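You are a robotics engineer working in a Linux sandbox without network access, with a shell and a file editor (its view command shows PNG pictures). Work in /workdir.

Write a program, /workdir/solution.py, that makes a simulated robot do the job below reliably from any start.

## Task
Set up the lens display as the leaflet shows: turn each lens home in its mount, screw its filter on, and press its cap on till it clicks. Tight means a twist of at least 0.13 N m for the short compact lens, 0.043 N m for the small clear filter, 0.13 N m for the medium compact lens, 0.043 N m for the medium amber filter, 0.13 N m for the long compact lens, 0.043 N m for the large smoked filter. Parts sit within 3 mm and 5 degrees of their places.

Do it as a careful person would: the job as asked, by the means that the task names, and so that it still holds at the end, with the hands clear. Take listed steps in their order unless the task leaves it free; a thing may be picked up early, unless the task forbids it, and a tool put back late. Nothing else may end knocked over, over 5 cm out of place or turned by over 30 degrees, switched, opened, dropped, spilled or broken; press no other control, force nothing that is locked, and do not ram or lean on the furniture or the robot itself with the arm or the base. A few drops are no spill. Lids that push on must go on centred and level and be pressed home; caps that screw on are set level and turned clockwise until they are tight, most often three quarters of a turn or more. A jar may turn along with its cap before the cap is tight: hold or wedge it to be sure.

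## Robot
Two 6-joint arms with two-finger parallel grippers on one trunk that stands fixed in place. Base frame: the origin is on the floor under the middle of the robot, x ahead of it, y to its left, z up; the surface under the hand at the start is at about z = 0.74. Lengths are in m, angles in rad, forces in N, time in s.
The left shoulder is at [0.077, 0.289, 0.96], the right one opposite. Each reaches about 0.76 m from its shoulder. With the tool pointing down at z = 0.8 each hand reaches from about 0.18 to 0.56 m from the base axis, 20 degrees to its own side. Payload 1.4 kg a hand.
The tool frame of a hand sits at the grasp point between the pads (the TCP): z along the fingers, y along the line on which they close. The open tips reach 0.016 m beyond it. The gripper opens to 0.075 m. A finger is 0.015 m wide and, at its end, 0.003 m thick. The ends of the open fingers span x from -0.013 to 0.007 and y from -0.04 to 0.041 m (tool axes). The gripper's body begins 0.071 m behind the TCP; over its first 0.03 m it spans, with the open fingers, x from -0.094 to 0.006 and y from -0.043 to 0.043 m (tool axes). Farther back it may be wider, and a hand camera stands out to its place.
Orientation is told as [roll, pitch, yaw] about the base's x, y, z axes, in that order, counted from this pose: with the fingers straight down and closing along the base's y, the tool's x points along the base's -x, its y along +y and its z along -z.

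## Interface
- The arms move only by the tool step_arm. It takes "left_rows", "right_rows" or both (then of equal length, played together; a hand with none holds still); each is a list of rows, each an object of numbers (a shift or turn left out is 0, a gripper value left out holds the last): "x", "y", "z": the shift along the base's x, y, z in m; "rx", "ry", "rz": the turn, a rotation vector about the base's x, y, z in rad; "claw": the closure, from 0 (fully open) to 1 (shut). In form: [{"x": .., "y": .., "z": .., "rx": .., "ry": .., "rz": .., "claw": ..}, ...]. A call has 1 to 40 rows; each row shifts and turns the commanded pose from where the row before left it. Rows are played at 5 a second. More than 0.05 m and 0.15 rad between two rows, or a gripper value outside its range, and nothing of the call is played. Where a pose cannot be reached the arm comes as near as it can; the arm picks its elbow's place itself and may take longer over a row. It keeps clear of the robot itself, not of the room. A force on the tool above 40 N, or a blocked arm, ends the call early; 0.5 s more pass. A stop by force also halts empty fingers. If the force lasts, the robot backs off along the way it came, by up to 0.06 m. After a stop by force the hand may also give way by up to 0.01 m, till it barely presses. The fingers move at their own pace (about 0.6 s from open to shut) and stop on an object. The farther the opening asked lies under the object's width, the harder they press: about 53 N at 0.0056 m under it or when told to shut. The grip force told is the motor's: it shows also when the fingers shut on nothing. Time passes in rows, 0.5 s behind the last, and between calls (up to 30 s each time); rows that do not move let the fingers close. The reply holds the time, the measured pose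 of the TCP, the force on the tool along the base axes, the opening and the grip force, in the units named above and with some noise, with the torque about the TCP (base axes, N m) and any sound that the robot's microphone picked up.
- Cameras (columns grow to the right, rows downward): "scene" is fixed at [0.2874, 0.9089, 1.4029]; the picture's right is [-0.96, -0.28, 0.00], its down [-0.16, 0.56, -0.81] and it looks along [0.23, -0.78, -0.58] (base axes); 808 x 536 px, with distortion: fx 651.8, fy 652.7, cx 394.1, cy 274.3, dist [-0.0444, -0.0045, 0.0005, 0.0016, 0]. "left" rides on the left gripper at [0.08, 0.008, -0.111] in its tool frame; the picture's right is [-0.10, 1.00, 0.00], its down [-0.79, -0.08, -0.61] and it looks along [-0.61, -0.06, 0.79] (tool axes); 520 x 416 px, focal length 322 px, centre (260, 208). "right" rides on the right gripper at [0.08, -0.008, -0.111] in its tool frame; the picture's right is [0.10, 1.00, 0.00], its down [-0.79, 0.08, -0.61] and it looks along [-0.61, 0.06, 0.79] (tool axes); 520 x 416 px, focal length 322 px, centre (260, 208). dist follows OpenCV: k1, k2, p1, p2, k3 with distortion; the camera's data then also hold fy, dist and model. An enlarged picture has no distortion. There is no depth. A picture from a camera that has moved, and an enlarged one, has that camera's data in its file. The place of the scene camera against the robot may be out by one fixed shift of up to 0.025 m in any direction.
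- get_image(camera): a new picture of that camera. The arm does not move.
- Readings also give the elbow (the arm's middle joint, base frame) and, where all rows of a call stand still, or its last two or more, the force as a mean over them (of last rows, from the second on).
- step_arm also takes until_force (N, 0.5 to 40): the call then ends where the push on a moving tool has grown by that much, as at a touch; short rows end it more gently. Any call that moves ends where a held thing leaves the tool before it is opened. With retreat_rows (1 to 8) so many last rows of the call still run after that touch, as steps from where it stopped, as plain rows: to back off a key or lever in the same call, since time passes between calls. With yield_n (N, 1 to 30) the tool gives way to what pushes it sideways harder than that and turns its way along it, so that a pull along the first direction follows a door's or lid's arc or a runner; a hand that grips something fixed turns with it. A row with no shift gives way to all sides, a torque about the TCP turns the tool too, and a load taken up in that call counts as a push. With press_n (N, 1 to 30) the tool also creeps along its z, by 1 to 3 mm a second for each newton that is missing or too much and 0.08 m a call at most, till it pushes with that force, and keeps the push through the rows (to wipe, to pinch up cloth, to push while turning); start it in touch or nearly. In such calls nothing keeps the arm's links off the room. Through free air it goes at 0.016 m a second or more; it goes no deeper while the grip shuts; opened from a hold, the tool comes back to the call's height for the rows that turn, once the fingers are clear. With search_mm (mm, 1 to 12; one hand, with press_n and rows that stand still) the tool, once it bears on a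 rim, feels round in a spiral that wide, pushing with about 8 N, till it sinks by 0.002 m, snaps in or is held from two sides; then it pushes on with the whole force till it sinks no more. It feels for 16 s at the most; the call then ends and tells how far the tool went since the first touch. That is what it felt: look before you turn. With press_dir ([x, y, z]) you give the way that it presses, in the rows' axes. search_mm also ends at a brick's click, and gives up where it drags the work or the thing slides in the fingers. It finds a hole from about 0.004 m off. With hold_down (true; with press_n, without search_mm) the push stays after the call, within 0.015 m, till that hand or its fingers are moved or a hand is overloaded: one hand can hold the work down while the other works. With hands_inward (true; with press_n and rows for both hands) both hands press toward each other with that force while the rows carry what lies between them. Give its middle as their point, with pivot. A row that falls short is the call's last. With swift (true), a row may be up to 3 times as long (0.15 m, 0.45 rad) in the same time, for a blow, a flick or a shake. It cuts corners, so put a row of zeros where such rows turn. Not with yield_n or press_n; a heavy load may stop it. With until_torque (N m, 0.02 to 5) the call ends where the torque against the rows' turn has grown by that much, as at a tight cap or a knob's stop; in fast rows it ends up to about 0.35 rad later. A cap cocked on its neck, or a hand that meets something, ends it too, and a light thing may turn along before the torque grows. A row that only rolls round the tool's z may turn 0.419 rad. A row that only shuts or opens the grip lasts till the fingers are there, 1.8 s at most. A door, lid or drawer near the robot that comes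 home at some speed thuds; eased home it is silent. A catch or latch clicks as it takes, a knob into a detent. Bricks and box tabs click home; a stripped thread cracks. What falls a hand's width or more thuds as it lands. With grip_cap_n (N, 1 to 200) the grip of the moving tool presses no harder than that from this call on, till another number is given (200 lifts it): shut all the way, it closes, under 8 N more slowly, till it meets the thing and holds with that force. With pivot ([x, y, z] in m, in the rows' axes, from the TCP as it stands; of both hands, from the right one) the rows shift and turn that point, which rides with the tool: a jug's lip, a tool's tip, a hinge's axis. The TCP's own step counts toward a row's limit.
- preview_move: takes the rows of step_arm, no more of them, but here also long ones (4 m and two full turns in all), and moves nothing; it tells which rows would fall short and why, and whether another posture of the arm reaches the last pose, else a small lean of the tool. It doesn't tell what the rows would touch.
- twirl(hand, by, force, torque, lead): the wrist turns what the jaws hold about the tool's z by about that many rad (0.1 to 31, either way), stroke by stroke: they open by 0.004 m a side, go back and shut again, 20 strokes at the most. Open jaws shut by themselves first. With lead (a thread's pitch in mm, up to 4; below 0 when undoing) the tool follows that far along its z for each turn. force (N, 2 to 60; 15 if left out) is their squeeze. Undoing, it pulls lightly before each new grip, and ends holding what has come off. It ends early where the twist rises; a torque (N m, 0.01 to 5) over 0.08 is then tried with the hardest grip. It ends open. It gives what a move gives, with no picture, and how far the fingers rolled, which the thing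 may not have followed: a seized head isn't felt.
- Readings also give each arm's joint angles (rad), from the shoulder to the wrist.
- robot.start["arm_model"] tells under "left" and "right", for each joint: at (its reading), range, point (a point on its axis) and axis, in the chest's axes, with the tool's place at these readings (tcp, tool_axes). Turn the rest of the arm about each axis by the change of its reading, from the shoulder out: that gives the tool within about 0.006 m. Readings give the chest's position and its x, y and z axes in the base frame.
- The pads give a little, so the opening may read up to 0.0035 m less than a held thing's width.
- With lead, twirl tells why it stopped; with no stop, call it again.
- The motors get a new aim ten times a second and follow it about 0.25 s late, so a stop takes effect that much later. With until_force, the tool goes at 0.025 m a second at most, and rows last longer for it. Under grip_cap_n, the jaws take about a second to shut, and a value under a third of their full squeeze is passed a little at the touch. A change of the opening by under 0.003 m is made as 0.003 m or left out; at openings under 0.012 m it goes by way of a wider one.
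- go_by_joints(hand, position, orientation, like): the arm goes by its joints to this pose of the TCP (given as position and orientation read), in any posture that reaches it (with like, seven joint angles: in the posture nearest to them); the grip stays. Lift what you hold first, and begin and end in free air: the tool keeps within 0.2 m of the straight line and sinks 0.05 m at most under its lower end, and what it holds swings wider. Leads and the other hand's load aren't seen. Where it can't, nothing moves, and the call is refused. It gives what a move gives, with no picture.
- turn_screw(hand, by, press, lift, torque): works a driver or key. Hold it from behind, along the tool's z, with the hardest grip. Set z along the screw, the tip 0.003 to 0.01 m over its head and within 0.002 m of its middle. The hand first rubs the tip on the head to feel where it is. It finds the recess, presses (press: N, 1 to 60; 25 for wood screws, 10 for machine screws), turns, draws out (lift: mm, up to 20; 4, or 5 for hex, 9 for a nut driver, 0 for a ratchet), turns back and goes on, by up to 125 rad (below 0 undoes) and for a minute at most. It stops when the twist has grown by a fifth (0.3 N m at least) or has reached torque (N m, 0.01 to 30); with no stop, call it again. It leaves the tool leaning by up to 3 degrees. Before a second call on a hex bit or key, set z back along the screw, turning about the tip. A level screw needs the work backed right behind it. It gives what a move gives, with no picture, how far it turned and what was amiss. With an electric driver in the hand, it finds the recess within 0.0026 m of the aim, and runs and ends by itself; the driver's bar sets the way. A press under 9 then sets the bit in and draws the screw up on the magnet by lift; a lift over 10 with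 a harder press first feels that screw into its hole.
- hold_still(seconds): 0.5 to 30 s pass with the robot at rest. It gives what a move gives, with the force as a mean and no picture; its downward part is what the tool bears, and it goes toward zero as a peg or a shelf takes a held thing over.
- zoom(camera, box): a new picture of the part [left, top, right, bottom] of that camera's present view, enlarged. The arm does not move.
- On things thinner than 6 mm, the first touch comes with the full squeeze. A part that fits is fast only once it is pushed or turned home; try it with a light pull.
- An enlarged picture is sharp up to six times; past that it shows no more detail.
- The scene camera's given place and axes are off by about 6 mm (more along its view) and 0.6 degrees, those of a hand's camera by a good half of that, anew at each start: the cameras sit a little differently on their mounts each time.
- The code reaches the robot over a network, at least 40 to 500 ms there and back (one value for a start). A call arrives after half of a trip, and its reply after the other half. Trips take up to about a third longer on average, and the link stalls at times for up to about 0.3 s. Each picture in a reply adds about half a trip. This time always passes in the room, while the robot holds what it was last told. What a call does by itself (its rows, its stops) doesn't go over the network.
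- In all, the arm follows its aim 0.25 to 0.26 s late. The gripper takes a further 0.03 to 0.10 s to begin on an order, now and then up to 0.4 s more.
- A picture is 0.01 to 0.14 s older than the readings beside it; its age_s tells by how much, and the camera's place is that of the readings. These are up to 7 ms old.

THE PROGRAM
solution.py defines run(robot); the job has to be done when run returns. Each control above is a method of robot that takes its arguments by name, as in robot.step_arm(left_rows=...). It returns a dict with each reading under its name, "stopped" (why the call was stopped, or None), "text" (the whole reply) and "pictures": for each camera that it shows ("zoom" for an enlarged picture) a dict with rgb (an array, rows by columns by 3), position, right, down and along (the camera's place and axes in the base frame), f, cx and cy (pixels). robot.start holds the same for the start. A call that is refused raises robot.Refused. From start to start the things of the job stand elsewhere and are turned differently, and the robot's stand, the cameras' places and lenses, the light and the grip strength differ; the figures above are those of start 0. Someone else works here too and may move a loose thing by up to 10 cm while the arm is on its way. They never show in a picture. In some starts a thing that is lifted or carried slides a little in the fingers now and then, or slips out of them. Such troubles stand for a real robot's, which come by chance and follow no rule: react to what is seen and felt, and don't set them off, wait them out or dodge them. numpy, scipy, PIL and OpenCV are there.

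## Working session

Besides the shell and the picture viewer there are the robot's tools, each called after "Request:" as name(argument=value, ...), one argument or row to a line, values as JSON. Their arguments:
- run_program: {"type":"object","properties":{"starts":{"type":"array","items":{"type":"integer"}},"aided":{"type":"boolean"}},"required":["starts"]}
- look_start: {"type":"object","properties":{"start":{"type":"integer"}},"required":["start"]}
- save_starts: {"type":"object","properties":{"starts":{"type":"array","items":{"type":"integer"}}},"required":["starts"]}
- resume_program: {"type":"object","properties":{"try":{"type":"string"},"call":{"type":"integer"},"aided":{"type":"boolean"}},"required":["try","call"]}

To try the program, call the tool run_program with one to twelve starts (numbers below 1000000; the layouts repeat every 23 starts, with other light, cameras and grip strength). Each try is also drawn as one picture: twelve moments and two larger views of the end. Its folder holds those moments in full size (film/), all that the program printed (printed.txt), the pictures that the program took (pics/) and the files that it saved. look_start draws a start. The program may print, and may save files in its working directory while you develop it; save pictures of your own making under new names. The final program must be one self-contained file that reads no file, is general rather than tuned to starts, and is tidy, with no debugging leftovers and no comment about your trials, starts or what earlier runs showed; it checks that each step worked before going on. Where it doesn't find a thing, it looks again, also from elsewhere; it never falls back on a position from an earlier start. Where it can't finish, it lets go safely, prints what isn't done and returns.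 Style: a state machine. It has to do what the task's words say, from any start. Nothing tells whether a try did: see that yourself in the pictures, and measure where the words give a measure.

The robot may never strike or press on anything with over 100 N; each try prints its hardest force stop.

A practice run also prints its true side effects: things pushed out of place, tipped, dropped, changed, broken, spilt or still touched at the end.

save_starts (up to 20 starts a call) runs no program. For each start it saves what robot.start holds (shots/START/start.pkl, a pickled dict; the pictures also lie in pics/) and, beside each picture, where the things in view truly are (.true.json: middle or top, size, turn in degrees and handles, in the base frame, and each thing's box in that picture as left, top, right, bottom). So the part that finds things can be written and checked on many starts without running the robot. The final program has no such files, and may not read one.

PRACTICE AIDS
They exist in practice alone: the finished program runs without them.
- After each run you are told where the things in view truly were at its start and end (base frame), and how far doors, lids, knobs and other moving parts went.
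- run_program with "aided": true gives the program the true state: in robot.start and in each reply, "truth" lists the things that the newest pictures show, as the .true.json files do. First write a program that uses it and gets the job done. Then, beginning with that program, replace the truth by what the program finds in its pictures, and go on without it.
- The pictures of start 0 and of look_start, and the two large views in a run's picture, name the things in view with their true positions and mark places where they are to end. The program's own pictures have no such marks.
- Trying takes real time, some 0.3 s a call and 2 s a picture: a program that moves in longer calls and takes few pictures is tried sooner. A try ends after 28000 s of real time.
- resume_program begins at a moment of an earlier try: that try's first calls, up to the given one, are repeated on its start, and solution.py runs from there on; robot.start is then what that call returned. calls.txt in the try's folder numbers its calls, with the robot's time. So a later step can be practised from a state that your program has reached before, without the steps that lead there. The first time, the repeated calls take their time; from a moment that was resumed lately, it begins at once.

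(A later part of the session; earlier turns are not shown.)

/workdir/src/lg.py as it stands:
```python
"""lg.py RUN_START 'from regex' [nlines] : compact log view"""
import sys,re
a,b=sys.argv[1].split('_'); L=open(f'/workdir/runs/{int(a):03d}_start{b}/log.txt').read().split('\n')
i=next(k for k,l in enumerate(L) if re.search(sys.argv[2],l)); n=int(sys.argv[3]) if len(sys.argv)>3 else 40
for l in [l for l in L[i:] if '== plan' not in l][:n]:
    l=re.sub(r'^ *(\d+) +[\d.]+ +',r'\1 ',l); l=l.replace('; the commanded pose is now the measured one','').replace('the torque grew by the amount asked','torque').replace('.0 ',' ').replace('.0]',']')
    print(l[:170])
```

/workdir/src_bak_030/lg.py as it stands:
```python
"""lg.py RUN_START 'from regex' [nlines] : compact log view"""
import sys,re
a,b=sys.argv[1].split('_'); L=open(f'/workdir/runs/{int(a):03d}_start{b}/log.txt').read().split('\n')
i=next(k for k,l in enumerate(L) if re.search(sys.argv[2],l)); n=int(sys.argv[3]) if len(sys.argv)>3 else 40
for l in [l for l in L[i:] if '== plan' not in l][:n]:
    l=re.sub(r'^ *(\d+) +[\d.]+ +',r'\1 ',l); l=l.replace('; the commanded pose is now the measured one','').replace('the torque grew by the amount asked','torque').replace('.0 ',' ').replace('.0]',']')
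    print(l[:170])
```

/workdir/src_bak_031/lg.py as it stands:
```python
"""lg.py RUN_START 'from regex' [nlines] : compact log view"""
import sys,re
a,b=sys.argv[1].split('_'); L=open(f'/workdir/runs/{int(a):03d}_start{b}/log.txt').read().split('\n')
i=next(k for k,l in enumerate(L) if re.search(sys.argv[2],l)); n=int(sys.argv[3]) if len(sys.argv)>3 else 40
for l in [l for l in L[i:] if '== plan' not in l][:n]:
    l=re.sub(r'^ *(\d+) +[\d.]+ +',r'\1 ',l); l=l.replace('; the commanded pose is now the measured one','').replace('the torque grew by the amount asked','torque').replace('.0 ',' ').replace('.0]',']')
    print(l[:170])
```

```bash
cd /workdir/src; python lg.py 32_0 '== pick medium cap' 45 | grep -v "== press_on\|== withdraw"; python t_rel2.py 32_0 32_6 32_8 32_18 | grep "cap\|filter" | grep 0.004
```

```text
1206 == pick medium cap right [557.9 -202.4 752.6] true [549 -203 759] tilt 0 yaw -66.0
1210 still moving
1212 still moving
1214 still moving
1216 still moving
1216 match#63 medium cap  OK 0.91 86 d [-5.9 -6.9 1.3] tilt 0.7
1217 settle [0.3 -0.2 0.2] -> [0.3 -0.2 0.2] rot 0.2 calls 0
1220 still moving
1222 still moving
1224 still moving
1226 still moving
1226 match#64 medium cap  OK 0.89 92 d [-0.7 0.5 0.5] tilt 0.9
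1232 settle [-0.2 -1.4 4.3] -> [0.1 -0.7 -0.3] rot 0.3 calls 6
1233 grip [47.5] 29.8 moved [0 0.5 -0]
1234 == insert medium cap right [551.4 -208.7 754.4] true [545 -205 801] tilt 1 yaw -66.0
1236 sync moved [-0.6 -0.6 -6.2] lead [ 0.2  0.5 -0.2  0.   0.2 -0.2] [ 0.2  0.3 -1.2  0.6  0.3 -0.2]
1238 still moving
1240 still moving
1242 still moving
1244 still moving
1244 match#65 medium cap held OK 1.00 76 d [0.2 -0.7 0.8] tilt 0.3
1247 still moving
1249 still moving
1251 still moving
1253 still moving
1253 match#66 medium lens  OK 0.93 115 d [-0 -1.7 -0.3] tilt 0.8
1256 still moving
1258 still moving
1260 still moving
1262 still moving
1262 match#67 medium lens  OK 0.98 111 d [-0 -0.3 0.2] tilt 0.9
1263 settle [0.3 -0.2 -1.2] -> [0.3 -0.2 -1.2] rot 0.3 calls 0
1267 lower [-0.6 -0.2 -0.7] rot 0.1 calls 4 true [381 85 823] tilt 1 yaw -26.0
1268 press [-0. -0. -7.] moved [-0.8 0.5 0] rot 0.1 F [0.2, 0.3, 8.6] gap [47.5]
1269 press [ -0.  -0. -10.] moved [-1.1 0.6 -0.4] rot 0.1 F [0.7, 0.4, 10.4] gap [47.5]
1270 press [ -0.  -0. -13.] moved [-0.9 -0.1 -1.5] rot 0.2 F [-1.3, -1.0, 12.1] gap [47.5]
1271 press [ -0.  -0. -16.] moved [-1.2 -0.2 -2] rot 0.1 F [-0.8, -1.4, 15.1] gap [47.5]
1272 press [ -0.  -0. -19.] moved [-1.6 -0.3 -2.5] rot 0.3 F [-1.4, -0.3, 17.5] gap [47.5]
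1274 == insert medium cap right [385.1 85.9 831.6] true [380 84 842] tilt 1 yaw -26.0
1276 sync moved [1.4 1 2] lead [ 0.1  2.1 -3.5  1.8  0.   0.4] [ 0.1  0.3  0.6 -0.2  0.   0.4]
1278 still moving
1280 still moving
1282 still moving
amber filter   0.004 4 [  0.1   0.5   0.1  95.2  90.6] [ 0.6  0.4  0.8]
clear filter   0.004 4 [  0.4   0.    0.1  98.5  92.6] [ 0.5  0.7  0.3]
large cap      0.004 10 [-4.2  0.8  2.3 89.7 93.3] [ 3.7  1.   2. ]
medium cap     0.004 50 [ 0.3  0.6 -0.4 91.3 91.2] [ 0.6  0.4  0.4]
small cap      0.004 12 [-1.2 -0.1  0.9 97.6 90. ] [ 2.8  0.6  2. ]
smoked filter  0.004 4 [ 0.4  0.6 -0.2 99.3 92. ] [ 0.6  0.7  0.6]
```

```bash
cd /workdir/src; wc -l p*.py; ls; ls ../runs | tail -30
```

```text
  162 p1_geometry.py
  228 p2_vision.py
  266 p3_things.py
  168 p4_finders.py
  296 p5_arm.py
  188 p6_plans.py
  567 p7_job.py
 1875 total
bed.pkl
bed0.py
build.py
dims2.py
dv.py
ed.py
fv.py
lg.py
log_wrap.py
mock.py
p1_geometry.py
p2_vision.py
p3_things.py
p4_finders.py
p5_arm.py
p6_plans.py
p7_job.py
s.pkl
sm.py
t1.py
t10.py
t11.py
t12.py
t13.py
t14.py
t15.py
t16.py
t17.py
t18.py
t2.py
t3.py
t3b.py
t3c.py
t4.py
t5.py
t6.py
t7.py
t8.py
t9.py
t_a.py
t_band.py
t_band2.py
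t_bias.py
t_dim.py
t_dim2.py
t_disc.py
t_face.py
t_held.py
t_held2.py
t_mount.py
t_q.py
t_rel.py
t_rel2.py
t_rise.py
t_seat.py
t_sh.py
t_sub.py
t_v.py
t_v2.py
t_v3.py
x_fric.py
023_start16
023_start19
023_start20
024_start10
024_start16
024_start20
024_start22
025_start16
025_start20
025_start22
026_start16
027_start16
027_start22
028_start16
029_start16
029_start20
029_start22
030_start20
031_start10
031_start16
031_start20
031_start22
032_start0
032_start1
032_start14
032_start18
032_start5
032_start6
032_start8
032_start9
```

```bash
cd /workdir/src; cat p1_*.py p2_*.py
```

```text
"""Sets up the lens display: lenses into their mounts, filters screwed on, caps pressed on.

Every part is found with the hand cameras by laying a model of its edges over the pictures. The arms are soft
and their readings a little off, so each grasp and each insertion is corrected by a look from close by.
"""
import itertools
import math
from functools import cached_property

import cv2
import numpy as np
from scipy.optimize import least_squares
from scipy.spatial.transform import Rotation

# ---------------------------------------------------------------------------------------------------------------
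# Geometry
# ---------------------------------------------------------------------------------------------------------------

TABLE = 0.74
X, Y, UP = np.eye(3)
DEG = math.pi / 180


def length(v):
    return np.linalg.norm(v, axis=-1)


def unit(v):
    v = np.asarray(v, float)
    return v / np.maximum(length(v), 1e-12)[..., None]


def rot(v):
    """Rotation matrices from rotation vectors."""
    v = np.array(v, float)
    return Rotation.from_rotvec(v.reshape(-1, 3)).as_matrix().reshape(v.shape + (3,))


def turn(axis, angles):
    return rot(np.multiply.outer(angles, axis))


def rotvec(R):
    return Rotation.from_matrix(R.reshape(-1, 3, 3)).as_rotvec().reshape(R.shape[:-1])


def angle_between(a, b):
    return np.arctan2(length(np.cross(a, b)), (a * b).sum(-1))


def swing(a, b):
    """The rotation vector of the shortest turn from direction a to direction b."""
    normal = np.cross(a, b)
    return (unit(normal) if length(normal) > 1e-9 else X) * angle_between(a, b)


def spokes(count):
    angles = np.arange(count) * 2 * math.pi / count
    return np.stack([np.cos(angles), np.sin(angles), 0 * angles], 1)


def grid(*axes):
    """All combinations of the given values, one flat array for each axis."""
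    return [a.ravel() for a in np.meshgrid(*axes, indexing="ij")]


class Pose:
    """A place and a set of axes, or arrays of them."""

    def __init__(self, p=(0, 0, 0), R=np.eye(3)):
        p, R = np.array(p, float), np.array(R, float)
        count = np.broadcast_shapes(p.shape[:-1], R.shape[:-2])
        self.p, self.R = np.broadcast_to(p, count + (3,)), np.broadcast_to(R, count + (3, 3))

    def __matmul__(self, other):
        if isinstance(other, Pose):
            return Pose(self.p + (self.R @ other.p[..., None])[..., 0], self.R @ other.R)
        other = np.asarray(other, float)
        if other.ndim == 1:
            return self.p + self.R @ other
        return self.p[..., None, :] + other @ self.R.swapaxes(-1, -2)

    def __getitem__(self, index):
        return Pose(self.p[index], self.R[index])

    @property
    def axis(self):
        return self.R[..., 2]

    def inverse(self):
        back = self.R.swapaxes(-1, -2)
        return Pose(-(back @ self.p[..., None])[..., 0], back)

    def shifted(self, shift):
        return Pose(self.p + shift, self.R)

    def turned(self, vector, about=None):
        about = self.p if about is None else about
        return Pose(about, rot(vector)) @ self.shifted(-about)

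    def gap_to(self, other):
        """The shift and the rotation vector that lead from this pose to the other."""
        return np.concatenate([other.p - self.p, rotvec(other.R @ self.R.swapaxes(-1, -2))], -1)

    def moved(self, step):
        return Pose(self.p + step[..., :3], rot(step[..., 3:]) @ self.R)


def pointing(p, axis):
    return Pose(p, rot(swing(UP, axis)))


# ---------------------------------------------------------------------------------------------------------------
# Arm kinematics
# ---------------------------------------------------------------------------------------------------------------

SIDE = {"left": -1.0, "right": 1.0}
SHOULDER = {hand: np.array([0.06, -0.3 * side, 0.96]) for hand, side in SIDE.items()}
FINGERS_DOWN = np.diag([-1.0, 1.0, -1.0])
HIP, UPPER_ARM, FOREARM, WRIST, ELBOW_ZERO = 0.02, 0.264, 0.25224, 0.0739, 0.2402
WRIST_TO_TCP = np.array([0.044, 0, 0.1664])
JOINT_LOW = np.array([-2.583, -1.535, ELBOW_ZERO, -1.535, 0.035, -2.059])
JOINT_HIGH = np.array([3.019, 2.059, 3.054, 1.535, 3.106, 2.059])


def tool_axes(heading, lean):
    """Axes of a tool whose fingers lean from straight down towards the heading."""
    return turn(UP, heading) @ turn(Y, -np.asarray(lean)) @ FINGERS_DOWN


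def forward(hand, q):
    side = SIDE[hand]
    heading, upper, fore, wrist = side * q[..., 0], q[..., 1], q[..., 1:3].sum(-1) - ELBOW_ZERO, q[..., 1:4].sum(-1)
    out = HIP + UPPER_ARM * np.sin(upper) + FOREARM * np.sin(fore) + WRIST * np.sin(wrist)
    rise = UPPER_ARM * np.cos(upper) + FOREARM * np.cos(fore) + WRIST * np.cos(wrist)
    R = (turn(UP, heading) @ turn(Y, wrist - math.pi) @ turn(X, side * (math.pi / 2 - q[..., 4]))
         @ FINGERS_DOWN @ turn(UP, side * q[..., 5]))
    centre = np.stack([out * np.cos(heading), out * np.sin(heading), rise], -1)
    return Pose(SHOULDER[hand] + centre + R @ WRIST_TO_TCP, R)


def inverse(hand, pose):
    """Joint angles for the poses. Out of reach, the elbow's angle comes out beyond its straight position."""
    side = SIDE[hand]
    centre = pose.p - pose.R @ WRIST_TO_TCP - SHOULDER[hand]
    heading = np.arctan2(centre[..., 1], centre[..., 0])
    local = turn(UP, -heading) @ pose.R
    sway = np.arcsin(np.clip(local[..., 1, 2], -1, 1))
    wrist = np.arctan2(local[..., 0, 2], local[..., 2, 2]) % (2 * math.pi)
    roll = (turn(Y, wrist - math.pi) @ turn(X, sway) @ FINGERS_DOWN).swapaxes(-1, -2) @ local
    out, rise = length(centre[..., :2]) - HIP - WRIST * np.sin(wrist), centre[..., 2] - WRIST * np.cos(wrist)
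    cosine = (out ** 2 + rise ** 2 - UPPER_ARM ** 2 - FOREARM ** 2) / (2 * UPPER_ARM * FOREARM)
    bend = np.arccos(np.clip(cosine, -1, 1))
    upper = np.arctan2(out, rise) - np.arctan2(FOREARM * np.sin(bend), UPPER_ARM + FOREARM * np.cos(bend))
    elbow = bend + ELBOW_ZERO - np.maximum(cosine - 1, 0)
    return np.stack([side * heading, upper, elbow, wrist - upper - elbow, math.pi / 2 - side * sway,
                     side * np.arctan2(roll[..., 1, 0], roll[..., 0, 0])], -1)


def jacobian(hand, q):
    q = np.asarray(q)[..., None, :]
    return forward(hand, q).gap_to(forward(hand, q + 1e-5 * np.eye(6))).swapaxes(-1, -2) / 1e-5


# ---------------------------------------------------------------------------------------------------------------
# Pictures and edge models
# ---------------------------------------------------------------------------------------------------------------

SPOKES = spokes(72)


def camera_of(picture):
    u, _, v = np.linalg.svd(np.stack([picture["right"], picture["down"], picture["along"]], 1))
    return Pose(picture["position"], u @ v)


def white_of(rgb):
    """The colour of the bare table top, which fills the brighter part of a picture."""
    pixels = rgb[::4, ::4].reshape(-1, 3).astype(float)
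    total = pixels.sum(1)
    low, high = np.percentile(total, [65, 92])
    return np.median(pixels[(total >= low) & (total <= high)], 0)


class View:
    """A picture with its camera. `screens` are convex point sets that hide what lies behind them."""

    def __init__(self, picture, camera, white, screens=()):
        self.rgb, self.camera, self.white, self.screens = picture["rgb"], camera, white, screens
        self.f, self.centre = float(picture["f"]), np.array([picture["cx"], picture["cy"]], float)
        self.size = np.array(self.rgb.shape[1::-1])

    @cached_property
    def maps(self):
        r, g, b = cv2.split(cv2.GaussianBlur(self.rgb.astype(np.float32), (0, 0), 0.7) / np.float32(self.white))
        return {"light": (r + g + b) / 3,
                "yellow": np.minimum(r, g) - b - 0.5 * np.abs(r - g),
                "green": 1.5 * (g - np.maximum(r, b)),
                "blue": b - 0.5 * (r + g),
                "amber": 2 * np.minimum(r - g, g - b)}

    @cached_property
    def blind(self):
        mask = np.zeros(self.rgb.shape[:2], np.float32)
        for points in self.screens:
            cv2.fillConvexPoly(mask, cv2.convexHull(np.int32(self.project(points))), 1)
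        return mask

    def tint(self, colour):
        """How strongly each pixel has the colour, from 0 to 1."""
        return np.clip((self.maps[colour] / (self.maps["light"] + 0.08) - 0.2) / 0.3, 0, 1) * (1 - self.blind)

    def project(self, points):
        d = (points - self.camera.p) @ self.camera.R
        return self.centre + self.f * d[..., :2] / np.maximum(d[..., 2:], 1e-3)

    def scale(self, point):
        """Pixels to the metre at this point."""
        return self.f / length(point - self.camera.p)

    def at_height(self, uv, z):
        d = np.append((uv - self.centre) / self.f, 1) @ self.camera.R.T
        return self.camera.p + d * (z - self.camera.p[2]) / min(d[2], -1e-3)

    @staticmethod
    def sample(image, uv):
        flat = np.float32(uv - 0.5).reshape(-1, 2)
        rows = np.concatenate([flat, np.zeros((1024 - len(flat) % 1024, 2), np.float32)]).reshape(-1, 1024, 2)
        values = cv2.remap(image, rows, None, cv2.INTER_LINEAR, borderMode=cv2.BORDER_REPLICATE)
        return values.ravel()[:len(flat)].reshape(uv.shape[:-1])

    def shows(self, uv):
        return ((uv > 2) & (uv < self.size - 2)).all(-1) & (self.sample(self.blind, uv) < 0.5)


def meets(eye, points, pose, cylinders, beyond=False):
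    """Which sight lines from the eye to the points, or beyond, pass through (radius, low, high) cylinders."""
    o, d = pose.inverse() @ eye, (points - eye) @ pose.R
    level = np.maximum(d[:, 0] ** 2 + d[:, 1] ** 2, 1e-12)
    nearest = -(d[:, :2] @ o[:2]) / level
    miss = o[:2] @ o[:2] - nearest ** 2 * level
    climb = np.where(np.abs(d[:, 2]) < 1e-9, 1e-9, d[:, 2])
    hit = np.zeros(len(points), bool)
    for radius, low, high in cylinders:
        half = np.sqrt(np.maximum(radius ** 2 - miss, 0) / level)
        first, second = (low - o[2]) / climb, (high - o[2]) / climb
        enter = np.maximum(nearest - half, np.minimum(first, second))
        leave = np.minimum(nearest + half, np.maximum(first, second))
        hit |= (enter < leave) & (leave > 0) & (beyond | (enter < 0.995))
    return hit


class Edges:
    """Edge points of a model with their tangents; `rise` points to the side where the named map is higher."""

    def __init__(self, points, tangents, rise, channel, silhouette=False):
        self.points, self.tangents, self.rise = np.broadcast_arrays(points, tangents, rise)
        self.channel, self.silhouette = channel, silhouette

    def where(self, keep):
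        return Edges(self.points[keep], self.tangents[keep], self.rise[keep], self.channel, self.silhouette)

    def seen_in(self, view, pose, others):
        """The points that neither the hand nor other things cover, with their pixels and the normals there."""
        points = pose @ self.points
        uv = view.project(points)
        keep = view.shows(uv)
        for other in others:
            wider = [(r + 0.0008, low - 0.0008, high + 0.0008) for r, low, high in other.cylinders]
            keep &= ~meets(view.camera.p, points, other.pose, wider, beyond=self.silhouette)
        along = unit(view.project(points + 1e-4 * self.tangents @ pose.R.T) - uv)
        normal = along[:, ::-1] * [-1, 1]
        normal *= np.where(((view.project(points + 1e-4 * self.rise @ pose.R.T) - uv) * normal).sum(1) < 0, -1, 1)[:, None]
        return self.points[keep], uv[keep], normal[keep]


def circle(radius, z, rise, channel, centre=np.zeros(3)):
    return Edges(centre + SPOKES * radius + UP * z, np.cross(UP, SPOKES), rise, channel)


def facing(eye, radius, z, centre=np.zeros(3)):
    """For each spoke, the cosine between it and the way to the eye."""
    return (unit(eye - centre - SPOKES * radius - UP * z) * SPOKES).sum(1)


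def silhouette(cylinders, eye):
    """The outline of a dark stack of cylinders."""
    points, tangents, outward = [], [], []
    for radius, low, high in cylinders:
        for z, up in ((low, -1.0), (high, 1.0)):
            keep = (facing(eye, radius, z) > 0) != (up * (eye[2] - z) > 0)
            points.append(SPOKES[keep] * radius + UP * z)
            tangents.append(np.cross(UP, SPOKES[keep]))
            outward.append(SPOKES[keep] + UP * up)
        if length(eye[:2]) > radius * 1.05:
            heights = np.arange(low + 0.001, high, 0.002)[:, None]
            for sign in (-1, 1):
                out = turn(UP, sign * math.acos(radius / length(eye[:2]))) @ unit(eye * [1, 1, 0])
                points.append(out * radius + heights * UP)
                tangents.append(0 * heights + UP)
                outward.append(0 * heights + out)
    points, tangents, outward = map(np.concatenate, (points, tangents, outward))
    side = unit(np.cross(tangents, points - eye))
    side *= np.sign((side * outward).sum(1))[:, None]
    free = ~meets(eye, points + side * 0.0002, Pose(), cylinders, beyond=True)
    return Edges(points, tangents, side, "light", silhouette=True).where(free)


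def seek_edges(view, channel, uv, normal, span, scale):
    """Looks for a rising edge within `span` pixels of each point; gives where it is and how clear it is."""
    step = max(0.5, span / 20)
    t = np.arange(-math.ceil(span / step) - 3, math.ceil(span / step) + 4) * step
    beside = np.array([[-1], [0], [1]]) * np.clip(scale * 0.0004, 0.7, 2.0) * (normal[:, ::-1] * [1, -1])[:, None]
    lines = uv[:, None] + t[:, None] * normal[:, None]
    value = view.sample(view.maps[channel], lines[:, :, None] + beside[:, None]).mean(2)
    slope = value[:, 4:] - value[:, :-4]
    contrast = slope / (view.sample(view.maps["light"], lines)[:, 2:-2] + 0.06)
    peak = (slope[:, 1:-1] >= slope[:, :-2]) & (slope[:, 1:-1] > slope[:, 2:]) & (contrast[:, 1:-1] > 0.07)
    strength = np.minimum(contrast, 0.5) * np.sqrt(np.clip(slope, 0, 0.25))
    score = peak * strength[:, 1:-1] * np.exp(-(t[3:-3] / span) ** 2)
    i, k = np.arange(len(uv)), score.argmax(1) + 1
    before, top, after = slope[i, k - 1], slope[i, k], slope[i, k + 1]
    offset = t[k + 2] + step * np.clip(0.5 * (before - after) / np.minimum(before - 2 * top + after, -1e-6), -1, 1)
    return uv + offset[:, None] * normal, (score.max(1) > 0) * np.clip(contrast[i, k] / 0.25, 0, 1)


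class Fit:
    """A fitted pose; per map, how many edge points were looked for and how many were found in their places."""

    def __init__(self, pose, sought=None, found=None, information=None):
        self.pose, self.sought, self.found, self.information = pose, sought or {}, found or {}, information

    def count(self, channel=None):
        return self.found.get(channel, 0) if channel else sum(self.found.values())

    def share(self, channel=None):
        return self.count(channel) / max(self.sought.get(channel, 0) if channel else sum(self.sought.values()), 1)


def fit_pose(views, shape, pose, reaches, spread, others=(), prior=None):
    """Moves the shape till its edges lie on those of the views; `spread` is how far it may stray from the prior."""
    prior = pose if prior is None else prior
    stiffness = np.diag(1 / np.square(spread)) if np.ndim(spread) == 1 else np.linalg.inv(spread)
    fit = Fit(pose)
    for reach in reaches:
        hits = []
        for view in views:
            scale = view.scale(pose.p)
            for edges in shape.edges(pose.inverse() @ view.camera.p):
                points, uv, normal = edges.seen_in(view, pose, others)
                if len(points):
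                    uv, weight = seek_edges(view, edges.channel, uv, normal, max(reach * scale, 1.5), scale)
                    hits.append((view, edges.channel, points, uv, normal, weight, scale))
        for _ in range(4):
            fit, pull = Fit(pose, information=np.zeros((6, 6))), np.zeros(6)
            turns = np.eye(3) - shape.is_round * np.outer(pose.axis, pose.axis)
            for view, channel, points, uv, normal, weight, scale in hits:
                points = pose @ points
                d = (points - view.camera.p) @ view.camera.R
                error = ((uv - view.project(points)) * normal).sum(1)
                push = np.column_stack([normal, -(normal * d[:, :2]).sum(1) / d[:, 2]]) * view.f / d[:, 2:]
                push = push @ view.camera.R.T
                J = np.column_stack([push, np.cross(points - pose.p, push) @ turns])
                w = weight / (1 + (error / max(0.3 * reach * scale, 0.5)) ** 2) ** 2 / (0.64 + (0.0003 * scale) ** 2)
                fit.information += (J * w[:, None]).T @ J
                pull += J.T @ (w * error)
                good = (weight > 0) & (np.abs(error) < max(0.0004 * scale, 0.8))
                fit.sought[channel] = fit.sought.get(channel, 0) + len(good)
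                fit.found[channel] = fit.found.get(channel, 0) + int(good.sum())
            fit.pose = pose = pose.moved(np.linalg.solve(fit.information + stiffness, pull + stiffness @ pose.gap_to(prior)))
    return fit


def slide(view, shape, pose, reach, others=()):
    """Shifts the shape across the picture by up to `reach` metres; gives the best match and its pose."""
    scale = view.scale(pose.p)
    step = max(1.0, scale * max(0.0008, reach / 16))
    offsets = np.arange(-round(reach * scale / step), round(reach * scale / step) + 1) * step
    shifts = np.stack(grid(offsets, offsets), 1)
    score, count = np.zeros(len(shifts)), 0
    for edges in shape.edges(pose.inverse() @ view.camera.p):
        _, uv, normal = edges.where(slice(None, None, 2)).seen_in(view, pose, others)
        high, low = (shifts[:, None] + uv + sign * step * normal for sign in (1, -1))
        rise = view.sample(view.maps[edges.channel], high) - view.sample(view.maps[edges.channel], low)
        level = view.sample(view.maps["light"], high) + 0.08
        score += (np.clip(rise / level, -0.15, 0.4) * (view.sample(view.blind, high) < 0.5)).sum(1)
        count += len(uv)
    best = score.argmax()
    depth = (pose.p - view.camera.p) @ view.camera.axis
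    return score[best] / max(count, 20), pose.shifted(view.camera.R[:, :2] @ shifts[best] * depth / view.f)
```

```bash
cd /workdir/src; cat p3_*.py p4_*.py
```

```text
# ---------------------------------------------------------------------------------------------------------------
# The things of the job
# ---------------------------------------------------------------------------------------------------------------

def cylinder_distance(points, radius, low, high):
    out = length(points[..., :2]) - radius
    over = np.abs(points[..., 2] - (low + high) / 2) - (high - low) / 2
    return np.hypot(np.maximum(out, 0), np.maximum(over, 0)) + np.minimum(np.maximum(out, over), 0)


class Part:
    """A round part. Its origin is the middle of its front face and its z points out of that face."""
    is_round = True

    def __init__(self, name, radius, height, weight, cylinders):
        self.name, self.radius, self.height, self.weight, self.cylinders = name, radius, height, weight, cylinders
        self.pose = None
        self.base = self.rider = None
        self.lifted = self.seated = self.done = False

    @property
    def middle(self):
        return self.pose @ (UP * -self.height / 2)

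    def distance(self, points):
        return cylinder_distance((points - self.pose.p) @ self.pose.R, self.radius, -self.height, 0)

    def lens(self):
        """The lens that this part is, or belongs on."""
        return self.base.lens() if isinstance(self.base, Part) else self

    def riders(self):
        """The parts that sit on this one."""
        return [self.rider, *self.rider.riders()] if self.rider and self.rider.seated else []

    def hull(self):
        """Points on the rims of the part, in its own frame."""
        (barrel, shoulder, _), (foot, _, _) = self.cylinders[-2:]
        return np.concatenate([spokes(10) * r + UP * z for r, z in ((self.radius, 0), (barrel, shoulder), (foot, -self.height))])

    def resting_height(self, axis):
        """Height of the origin when the part stands on the table with its axis this way."""
        return TABLE + max(r * length(axis[:2]) - z * axis[2] for r, low, high in self.cylinders for z in (low, high))

    def grip(self, heading, lean, depth):
        """Tool poses in the part's frame; the pads meet its axis `depth` behind the front face."""
        R, (pad, raised) = tool_axes(heading, lean), self.pad(np.asarray(lean))
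        return Pose(np.multiply.outer(raised - depth, UP) - (R @ pad[..., None])[..., 0], R)


class Lens(Part):
    BAND = (-0.00695, -0.00195)
    entry, slack, most_turn, twist = 0.006, 0, 200 * DEG, 0.17

    def __init__(self, name, radius, height, colour):
        knurl, rear = -(height - 0.006) / 2, 0.0078 - height
        self.barrel = [(radius - 0.0011, self.BAND[1], 0), (radius, *self.BAND),
                       (radius, knurl, self.BAND[0]), (radius - 0.0007, rear, knurl)]
        super().__init__(name, radius, height, 25 * height, self.barrel + [(0.017, -height, rear)])
        self.colour, self.bite = colour, min(height / 3, 0.02)

    def edges(self, eye):
        band = [circle(self.radius + out, z, UP * up, self.colour).where(facing(eye, self.radius, z) > 0.12)
                for z, out, up in zip(self.BAND, (0.0001, -0.0005), (1, -1))]
        cylinders, top = list(self.cylinders), 0
        for disc in self.riders():
            top += disc.rise + disc.slack
            cylinders += [(r, low + top, high + top) for r, low, high in disc.cylinders[:-1]]
        outline = silhouette(cylinders, eye)
        mirrors_table = not self.lifted and length(eye) < 0.2 and unit(eye)[2] > 0.7
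        lowest = self.BAND[0] - 0.001 if mirrors_table else -self.height
        edges = band + [outline.where((length(outline.points[:, :2]) > 0.02) & (outline.points[:, 2] > lowest))]
        if self.seated:
            deck = Rail.DECK - Rail.FLOOR - self.height
            ring = circle(Rail.RING, deck, -SPOKES, self.colour)
            solid = [(r + 0.0004, low, high) for r, low, high in cylinders + [(Rail.COLLAR, deck, deck + 0.008)]]
            edges.append(ring.where(~meets(eye, ring.points, Pose(), solid)))
        return edges

    def pad(self, lean):
        """The point of the pads that meets the axis, and how far it lies above the depth of the grip."""
        return np.array([-0.002, 0, 0.005]), 0 * lean

    def seat(self):
        """Where the lens belongs, on its rail."""
        return self.base.mount(self.colour).shifted(UP * self.height)

    def matches(self, fit):
        return (fit.share() > (0.4 if self.lifted else 0.5) and fit.count() > 45
                and fit.count(self.colour) >= 0.4 * fit.sought.get(self.colour, 0) - 4)


class Disc(Part):
    """A filter or a cap: a thin ring to grip, with a thread or a plug under it."""

    def __init__(self, name, radius, ring, plug, bevel):
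        face = [(radius - bevel, -bevel, 0)] if bevel else []
        super().__init__(name, radius, ring + plug, 0.1,
                         face + [(radius, -ring, -bevel), (radius - 0.002, -ring - plug, -ring)])
        self.entry, self.bite = plug, 0.0055

    def edges(self, eye):
        return [silhouette(self.cylinders, eye)]

    def pad(self, lean):
        x = -0.002 + 0.005 * np.minimum(lean / (35 * DEG), 1)
        return np.multiply.outer(x, X) + UP * Fingers.TIP, (0.0065 - x) * np.sin(lean)

    def seat(self):
        """Where the disc belongs: `rise` above the front of its base."""
        return Pose(self.base.pose.p + UP * self.rise)

    def matches(self, fit):
        return fit.share() > 0.45 and fit.count() > 22


class Filter(Disc):
    rise, most_turn, twist = 0.008, 1250 * DEG, 0.1

    def __init__(self, name, radius, glass):
        super().__init__(name, radius, 0.0073, 0.0022, 0)
        self.glass = glass
        self.bores = [(radius - 0.0018, 0), (radius - 0.00365, -0.0032), (radius - 0.00365, -self.height)]

    @property
    def slack(self):
        """How far it stands proud before it is screwed down."""
        return 0 if self.done else 0.0013

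    def edges(self, eye):
        """The outline and, where light comes through the glass, the edge of that bright window."""
        edges = super().edges(eye)
        if self.glass != "smoked" and not self.seated and eye[2] > 0.01:
            for radius, z in self.bores:
                rim = circle(radius, z, -SPOKES, "amber" if self.glass == "amber" else "light")
                open_view = [length((eye + (rim.points - eye) * (level - eye[2]) / (z - eye[2]))[:, :2]) < bore
                             for bore, level in self.bores if level != z]
                edges.append(rim.where(np.all(open_view, 0)))
        return edges


class Cap(Disc):
    rise, slack = 0.007, 0

    def __init__(self, name, radius):
        super().__init__(name, radius, 0.007, 0.002, 0.001)


class Rail:
    """Three mounts in a row. The origin is on the table under the middle one and x runs along the row."""
    name = "lens display rail"
    SPACING, DECK, FLOOR, TOP = 0.0929, 0.0156, 0.018, 0.0232
    RING, COLLAR, BORE = 0.0292, 0.0242, 0.0188
    HALF_SIZE = np.array([0.145, 0.056, DECK])
    cylinders, is_round = (), False

    def __init__(self):
        self.pose, self.colours = None, ()

    def centre(self, colour):
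        return X * self.SPACING * (self.colours.index(colour) - 1)

    def mount(self, colour):
        return Pose(self.pose @ (self.centre(colour) + UP * self.FLOOR))

    def edges(self, eye):
        edges = []
        for colour in self.colours:
            centre = self.centre(colour)
            ring = circle(self.RING, self.DECK, -SPOKES, colour, centre)
            open_view = ~meets(eye, ring.points, Pose(centre), [(self.COLLAR + 0.0015, self.DECK, self.TOP)])
            near = facing(eye, self.COLLAR, self.TOP, centre) > 0
            edges += [ring.where(open_view),
                      circle(self.COLLAR, self.TOP, SPOKES, colour, centre).where(open_view),
                      circle(self.BORE, self.TOP, SPOKES, "light", centre).where(near)]
        return edges

    def distance(self, points):
        points = np.abs((points - self.pose.p) @ self.pose.R)
        beyond = points - self.HALF_SIZE
        from_mount = points - np.multiply.outer(points[..., 0] > self.SPACING / 2, X * self.SPACING)
        return np.minimum(length(np.maximum(beyond, 0)) + np.minimum(beyond.max(-1), 0),
                          cylinder_distance(from_mount, self.COLLAR, 0, self.TOP))

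    def matches(self, fit):
        return fit.share() > 0.45 and max(fit.count(colour) for colour in self.colours) > 20


def make_things():
    """The rail, and the parts in the leaflet's order."""
    rail = Rail()
    lenses = [Lens("short lens", 0.025, 0.040, "yellow"), Lens("medium lens", 0.027, 0.054, "green"),
              Lens("long lens", 0.029, 0.078, "blue")]
    filters = [Filter("clear filter", 0.0208, "clear"), Filter("amber filter", 0.0243, "amber"),
               Filter("smoked filter", 0.0273, "smoked")]
    caps = [Cap("small cap", 0.0212), Cap("medium cap", 0.0247), Cap("large cap", 0.0277)]
    for lens, glass, cap in zip(lenses, filters, caps):
        lens.base, glass.base, cap.base = rail, lens, glass
        lens.rider, glass.rider = glass, cap
    return rail, lenses + filters + caps


class Bore:
    """The dark hole of a mount, against which a lens's outline does not show."""
    cylinders = [(Rail.BORE + 0.0005, 0.005, 0.0055)]

    def __init__(self, pose):
        self.pose = pose


class Table:
    @staticmethod
    def distance(points):
        return points[..., 2] - TABLE


class Leaflet:
    """The leaning wall that stands for the leaflet at the back of the table."""

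    @staticmethod
    def distance(points):
        return np.maximum(0.65 + 0.4 * (points[..., 2] - TABLE) - points[..., 0], np.abs(points[..., 1] - 0.15) - 0.25)


class Fingers:
    """The gripper in its tool frame at a given opening."""
    TIP, is_round = 0.016, False
    FRONT = np.array([[0.0065, 0.0032, 0.014], [0.0065, 0.0043, 0.008], [0.0065, 0.0057, 0], [0.0065, 0.0073, -0.008],
                      [0.0065, 0.0093, -0.016], [0.0065, 0.0154, -0.03], [0.0065, 0.0227, -0.045],
                      [0.0065, 0.034, -0.066]])
    BACK = np.array([[-0.0065, 0, 0.0135], [-0.0188, 0.0001, 0], [-0.0325, 0.0011, -0.015], [-0.0459, 0.002, -0.03],
                     [-0.078, 0.003, -0.066]])
    END = np.array([[-0.004, 0.0003, TIP], [0.004, 0.0003, TIP], [0.0065, 0.001, TIP], [0.0065, 0.002, TIP]])

    def __init__(self, gap):
        self.gap = gap

    def placed(self, points, side):
        return (points + Y * self.gap / 2) * [1, side, 1]

    def edges(self, eye):
        edges = []
        for side in (-1, 1):
            for corners, count, rise in ((self.FRONT[:6], 40, Y * side), (self.BACK[:4], 30, -Y * side),
                                         (self.END[:2], 8, -Y * side), (self.END[2:], 6, UP)):
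                along = np.concatenate([[0], np.cumsum(length(np.diff(corners, axis=0)))])
                points = np.stack([np.interp(np.linspace(0, along[-1], count), along, c) for c in corners.T], 1)
                points = self.placed(points, side)
                edges.append(Edges(points, unit(np.gradient(points, axis=0)), rise, "light"))
        return edges

    def screens(self, margin):
        """Convex point sets that cover the gripper as its camera sees it."""
        tip = np.concatenate([self.END, self.FRONT[:5], self.BACK[:3], self.FRONT[4:5] * [1, 0, 1]])
        root = np.concatenate([self.FRONT[4:], self.BACK[2:], self.FRONT[4:] * [1, 0, 1]])
        body = np.stack(grid([-0.094, 0.008], [-0.06, 0.06], [-0.085, -0.062]), 1)
        pad = np.concatenate([np.eye(3), -np.eye(3)])[:, None] * margin
        return [(points + pad).reshape(-1, 3)
                for points in [body] + [self.placed(piece, side) for piece in (tip, root) for side in (-1, 1)]]

    def points(self):
        """Points on the fingers' edges."""
        corners = np.concatenate([self.END[[0, 3]], self.FRONT[[2, 4, 5, 6, 7]], self.BACK[1:]])
        return np.concatenate([self.placed(corners, side) for side in (-1, 1)])


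# ---------------------------------------------------------------------------------------------------------------
# Finding things whose place is not known
# ---------------------------------------------------------------------------------------------------------------

WORK_AREA = ((0.2, 0.88), (-0.7, 0.8))
COLOURS = ("yellow", "green", "blue")
LEVEL = (0.01, 0.01, 0.006, 0.02, 0.02, 0.1)
LOOSE = (0.015, 0.015, 0.008, 0.2, 0.2, 0.2)


def in_work_area(point):
    return all(low < value < high for value, (low, high) in zip(point, WORK_AREA))


def plan_view(view, z, step):
    """A level grid of points over the work area at this height, with their pixels and whether these show."""
    xs, ys = (np.arange(low, high, step) for low, high in WORK_AREA)
    points = np.stack(grid(xs, ys, [z]), 1).reshape(len(xs), len(ys), 3)
    uv = view.project(points)
    return points, uv, view.shows(uv)


def peaks(score, floor, apart, count):
    """Indices of the highest local maxima of a map."""
    score = np.float32(score)
    where = np.argwhere((score >= cv2.dilate(score, np.ones((apart, apart), np.uint8))) & (score > floor))
    return sorted(map(tuple, where), key=lambda index: -score[index])[:count]


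def find_rail(view, rail):
    """Looks for coloured rings at the mounts' spacing. Gives a fit and the order of the colours, or None."""
    step = 0.002
    points, uv, shown = plan_view(view, TABLE + rail.DECK + 0.002, step)
    radius = np.hypot(*np.mgrid[-21:22, -21:22]) * step
    on, off = (radius > 0.023) & (radius < 0.031), (radius < 0.016) | ((radius > 0.036) & (radius < 0.042))
    rings = {}
    for colour in COLOURS:
        score = cv2.filter2D(view.sample(view.tint(colour), uv) * shown, -1, on / on.sum() - 2 * off / off.sum())
        rings[colour] = [points[index] for index in peaks(score, 0.12, 21, 3)]
    best = None
    for first, second in itertools.combinations(COLOURS, 2):
        third, = set(COLOURS) - {first, second}
        for a, b in itertools.product(rings[first], rings[second]):
            spaces = round(length(b - a) / rail.SPACING)
            if spaces not in (1, 2) or abs(length(b - a) - spaces * rail.SPACING) > 0.012:
                continue
            choices = ([((first, third, second), (a + b) / 2)] if spaces == 2 else
                       [((first, second, third), b), ((third, first, second), a)])
            for colours, middle in choices:
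                trial = Rail()
                trial.colours = colours
                pose = Pose([*middle[:2], TABLE], turn(UP, math.atan2(*(b - a)[1::-1])))
                fit = fit_pose([view], trial, pose, (0.004, 0.003, 0.002, 0.001), LEVEL)
                counts = sorted(fit.count(colour) for colour in colours)
                if trial.matches(fit) and counts[0] > 8 and counts[1] > 20 and (best is None or fit.count() > best[0].count()):
                    best = fit, colours
    return best


def lens_attitudes():
    """Upright, leaning, lying and upside down."""
    return [UP, *(UP * 0.94 + spokes(6) * 0.34), *spokes(24), -UP]


def match_lens(view, lens, pixel, others):
    """The best fit of the lens with the visible arc of its coloured band about this pixel."""
    guesses, ray = [], unit(view.at_height(pixel, TABLE) - view.camera.p)
    for axis in lens_attitudes():
        across = unit(axis * (ray @ axis) - ray)
        arc = across * 0.78 * lens.radius + axis * np.mean(lens.BAND)
        pose = pointing(view.at_height(pixel, lens.resting_height(axis) + arc[2]) - arc, axis)
        guesses.append(slide(view, lens, pose, 0.7 * lens.radius, others))
    fits = []
    for _, pose in sorted(guesses, key=lambda guess: -guess[0])[:4]:
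        pose = Pose(view.at_height(view.project(pose.p), lens.resting_height(pose.axis)), pose.R)
        fits.append(fit_pose([view], lens, pose, (0.005, 0.003, 0.002, 0.001), LOOSE, others))
    return max(fits, key=lambda fit: fit.count() * fit.share() + fit.count(lens.colour))


def band_pixels(view, lens, rail, others):
    """The middles of the patches that have the colour of the lens's band, apart from the mounts."""
    mask = np.uint8(view.tint(lens.colour) > 0.4)
    _, _, stats, middles = cv2.connectedComponentsWithStats(mask)
    pixels = []
    for index in 1 + np.argsort(-stats[1:, cv2.CC_STAT_AREA])[:12]:
        pixel = middles[index] + 0.5
        place = view.at_height(pixel, TABLE + rail.DECK)
        area = stats[index, cv2.CC_STAT_AREA] / view.scale(place) ** 2
        on_mount = rail.pose is not None and length(place - rail.mount(lens.colour).p) < 0.034
        covered = any(meets(view.camera.p, place[None], other.pose, other.cylinders, True)[0] for other in others)
        if in_work_area(view.at_height(pixel, TABLE + 0.04)) and 2e-5 < area < 2e-3 and not on_mount and not covered:
            pixels.append(pixel)
    return pixels[:4]


def face_of(view, disc, pose):
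    """What the middle of a disc looks like: its brightness, its amber tint and how much lettering it has."""
    points = np.stack(grid(*[np.arange(-0.016, 0.0161, 0.0005)] * 2, [-0.001]), 1)
    uv = view.project(pose @ points[length(points) < 0.62 * disc.radius])
    uv = uv[view.shows(uv)]
    if len(uv) < 800:
        return None
    light = view.maps["light"]
    size = 2 * int(0.002 * view.scale(pose.p)) + 3
    marks = cv2.morphologyEx(light, cv2.MORPH_TOPHAT, np.ones((size, size), np.uint8))
    level = np.median(view.sample(light, uv))
    return level, view.sample(view.tint("amber"), uv).mean(), np.percentile(view.sample(marks, uv), 90) / (level + 0.05)


def looks_like(view, disc, pose):
    """Whether the face at this pose is that of this kind of disc; None if too little of it shows."""
    face = face_of(view, disc, pose)
    if face is None:
        return None
    level, amber, lettering = face
    if isinstance(disc, Cap):
        return bool(amber < 0.3 < lettering)
    return bool({"amber": amber > 0.3, "clear": max(amber, lettering) < 0.3 and level > 0.24,
                 "smoked": max(amber, lettering) < 0.3 and level < 0.4}[disc.glass])


def dark_rings(view, radius, z, others):
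    """Places where a dark ring of this radius may lie with its top at this height."""
    points, uv, shown = plan_view(view, z, 0.002)
    light = view.maps["light"]
    dark = np.float32((view.sample(light, uv) < 0.6) & shown)
    rim = np.abs(np.hypot(*np.mgrid[-15:16, -15:16]) * 0.002 - radius + 0.002) < 0.001
    likely = cv2.filter2D(dark, -1, rim / rim.sum()) > 0.6
    centres, out = points[likely][:, None], spokes(32)
    lower = UP * 0.0065 * (((view.camera.p - centres) * out).sum(2, keepdims=True) > 0)
    inner, outer = (view.project(centres + out * (radius + by) - lower) for by in (-0.0015, 0.0018))
    low, high = view.sample(light, inner), view.sample(light, outer)
    score = np.zeros(likely.shape)
    score[likely] = (np.clip((high - low) / (high + 0.05), -0.1, 0.3) * view.shows(outer)).mean(1)
    places = [points[index] for index in peaks(score, 0.09, 11, 14)]
    return [place for place in places
            if not any(meets(view.camera.p, place[None], other.pose, other.cylinders, True)[0] for other in others)]


def find_discs(view, discs, others):
    """Fits for those of the discs that lie face up in the view; of two on one place, the better one."""
    found = []
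    for disc in discs:
        for place in dark_rings(view, disc.radius, TABLE + 0.019, others):
            if looks_like(view, disc, Pose(place)):
                pose = slide(view, disc, Pose(place), 0.004, others)[1]
                fit = fit_pose([view], disc, pose, (0.002, 0.0015, 0.001), LEVEL, others)
                if disc.matches(fit) and looks_like(view, disc, fit.pose):
                    found.append((disc, fit))
    return [(disc, fit) for disc, fit in found
            if not any(length(rival.pose.p - fit.pose.p) < 0.03 and rival.share() > fit.share() for _, rival in found)]


def free_spots(views):
    """Places well inside the stretches of table that the views show bare."""
    step, bare, marked = 0.004, False, False
    for view in views:
        points, uv, shown = plan_view(view, TABLE, step)
        shown &= (view.sample(cv2.dilate(view.blind, np.ones((11, 11))), uv) < 0.5) & (view.scale(points) > 550)
        light = view.maps["light"]
        contrast = cv2.morphologyEx(light, cv2.MORPH_GRADIENT, np.ones((5, 5))) / (light + 0.1)
        bare |= shown & (view.sample(light, uv) > 0.6)
        marked |= shown & (view.sample(contrast, uv) > 0.25)
    room = cv2.distanceTransform(np.pad(np.uint8(bare & ~marked), 1), cv2.DIST_L2, 5)[1:-1, 1:-1] * step
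    points, room = points[::10, ::10].reshape(-1, 3), room[::10, ::10].ravel()
    return points[(room > 0.055) & (points[:, 0] < 0.6)]
```

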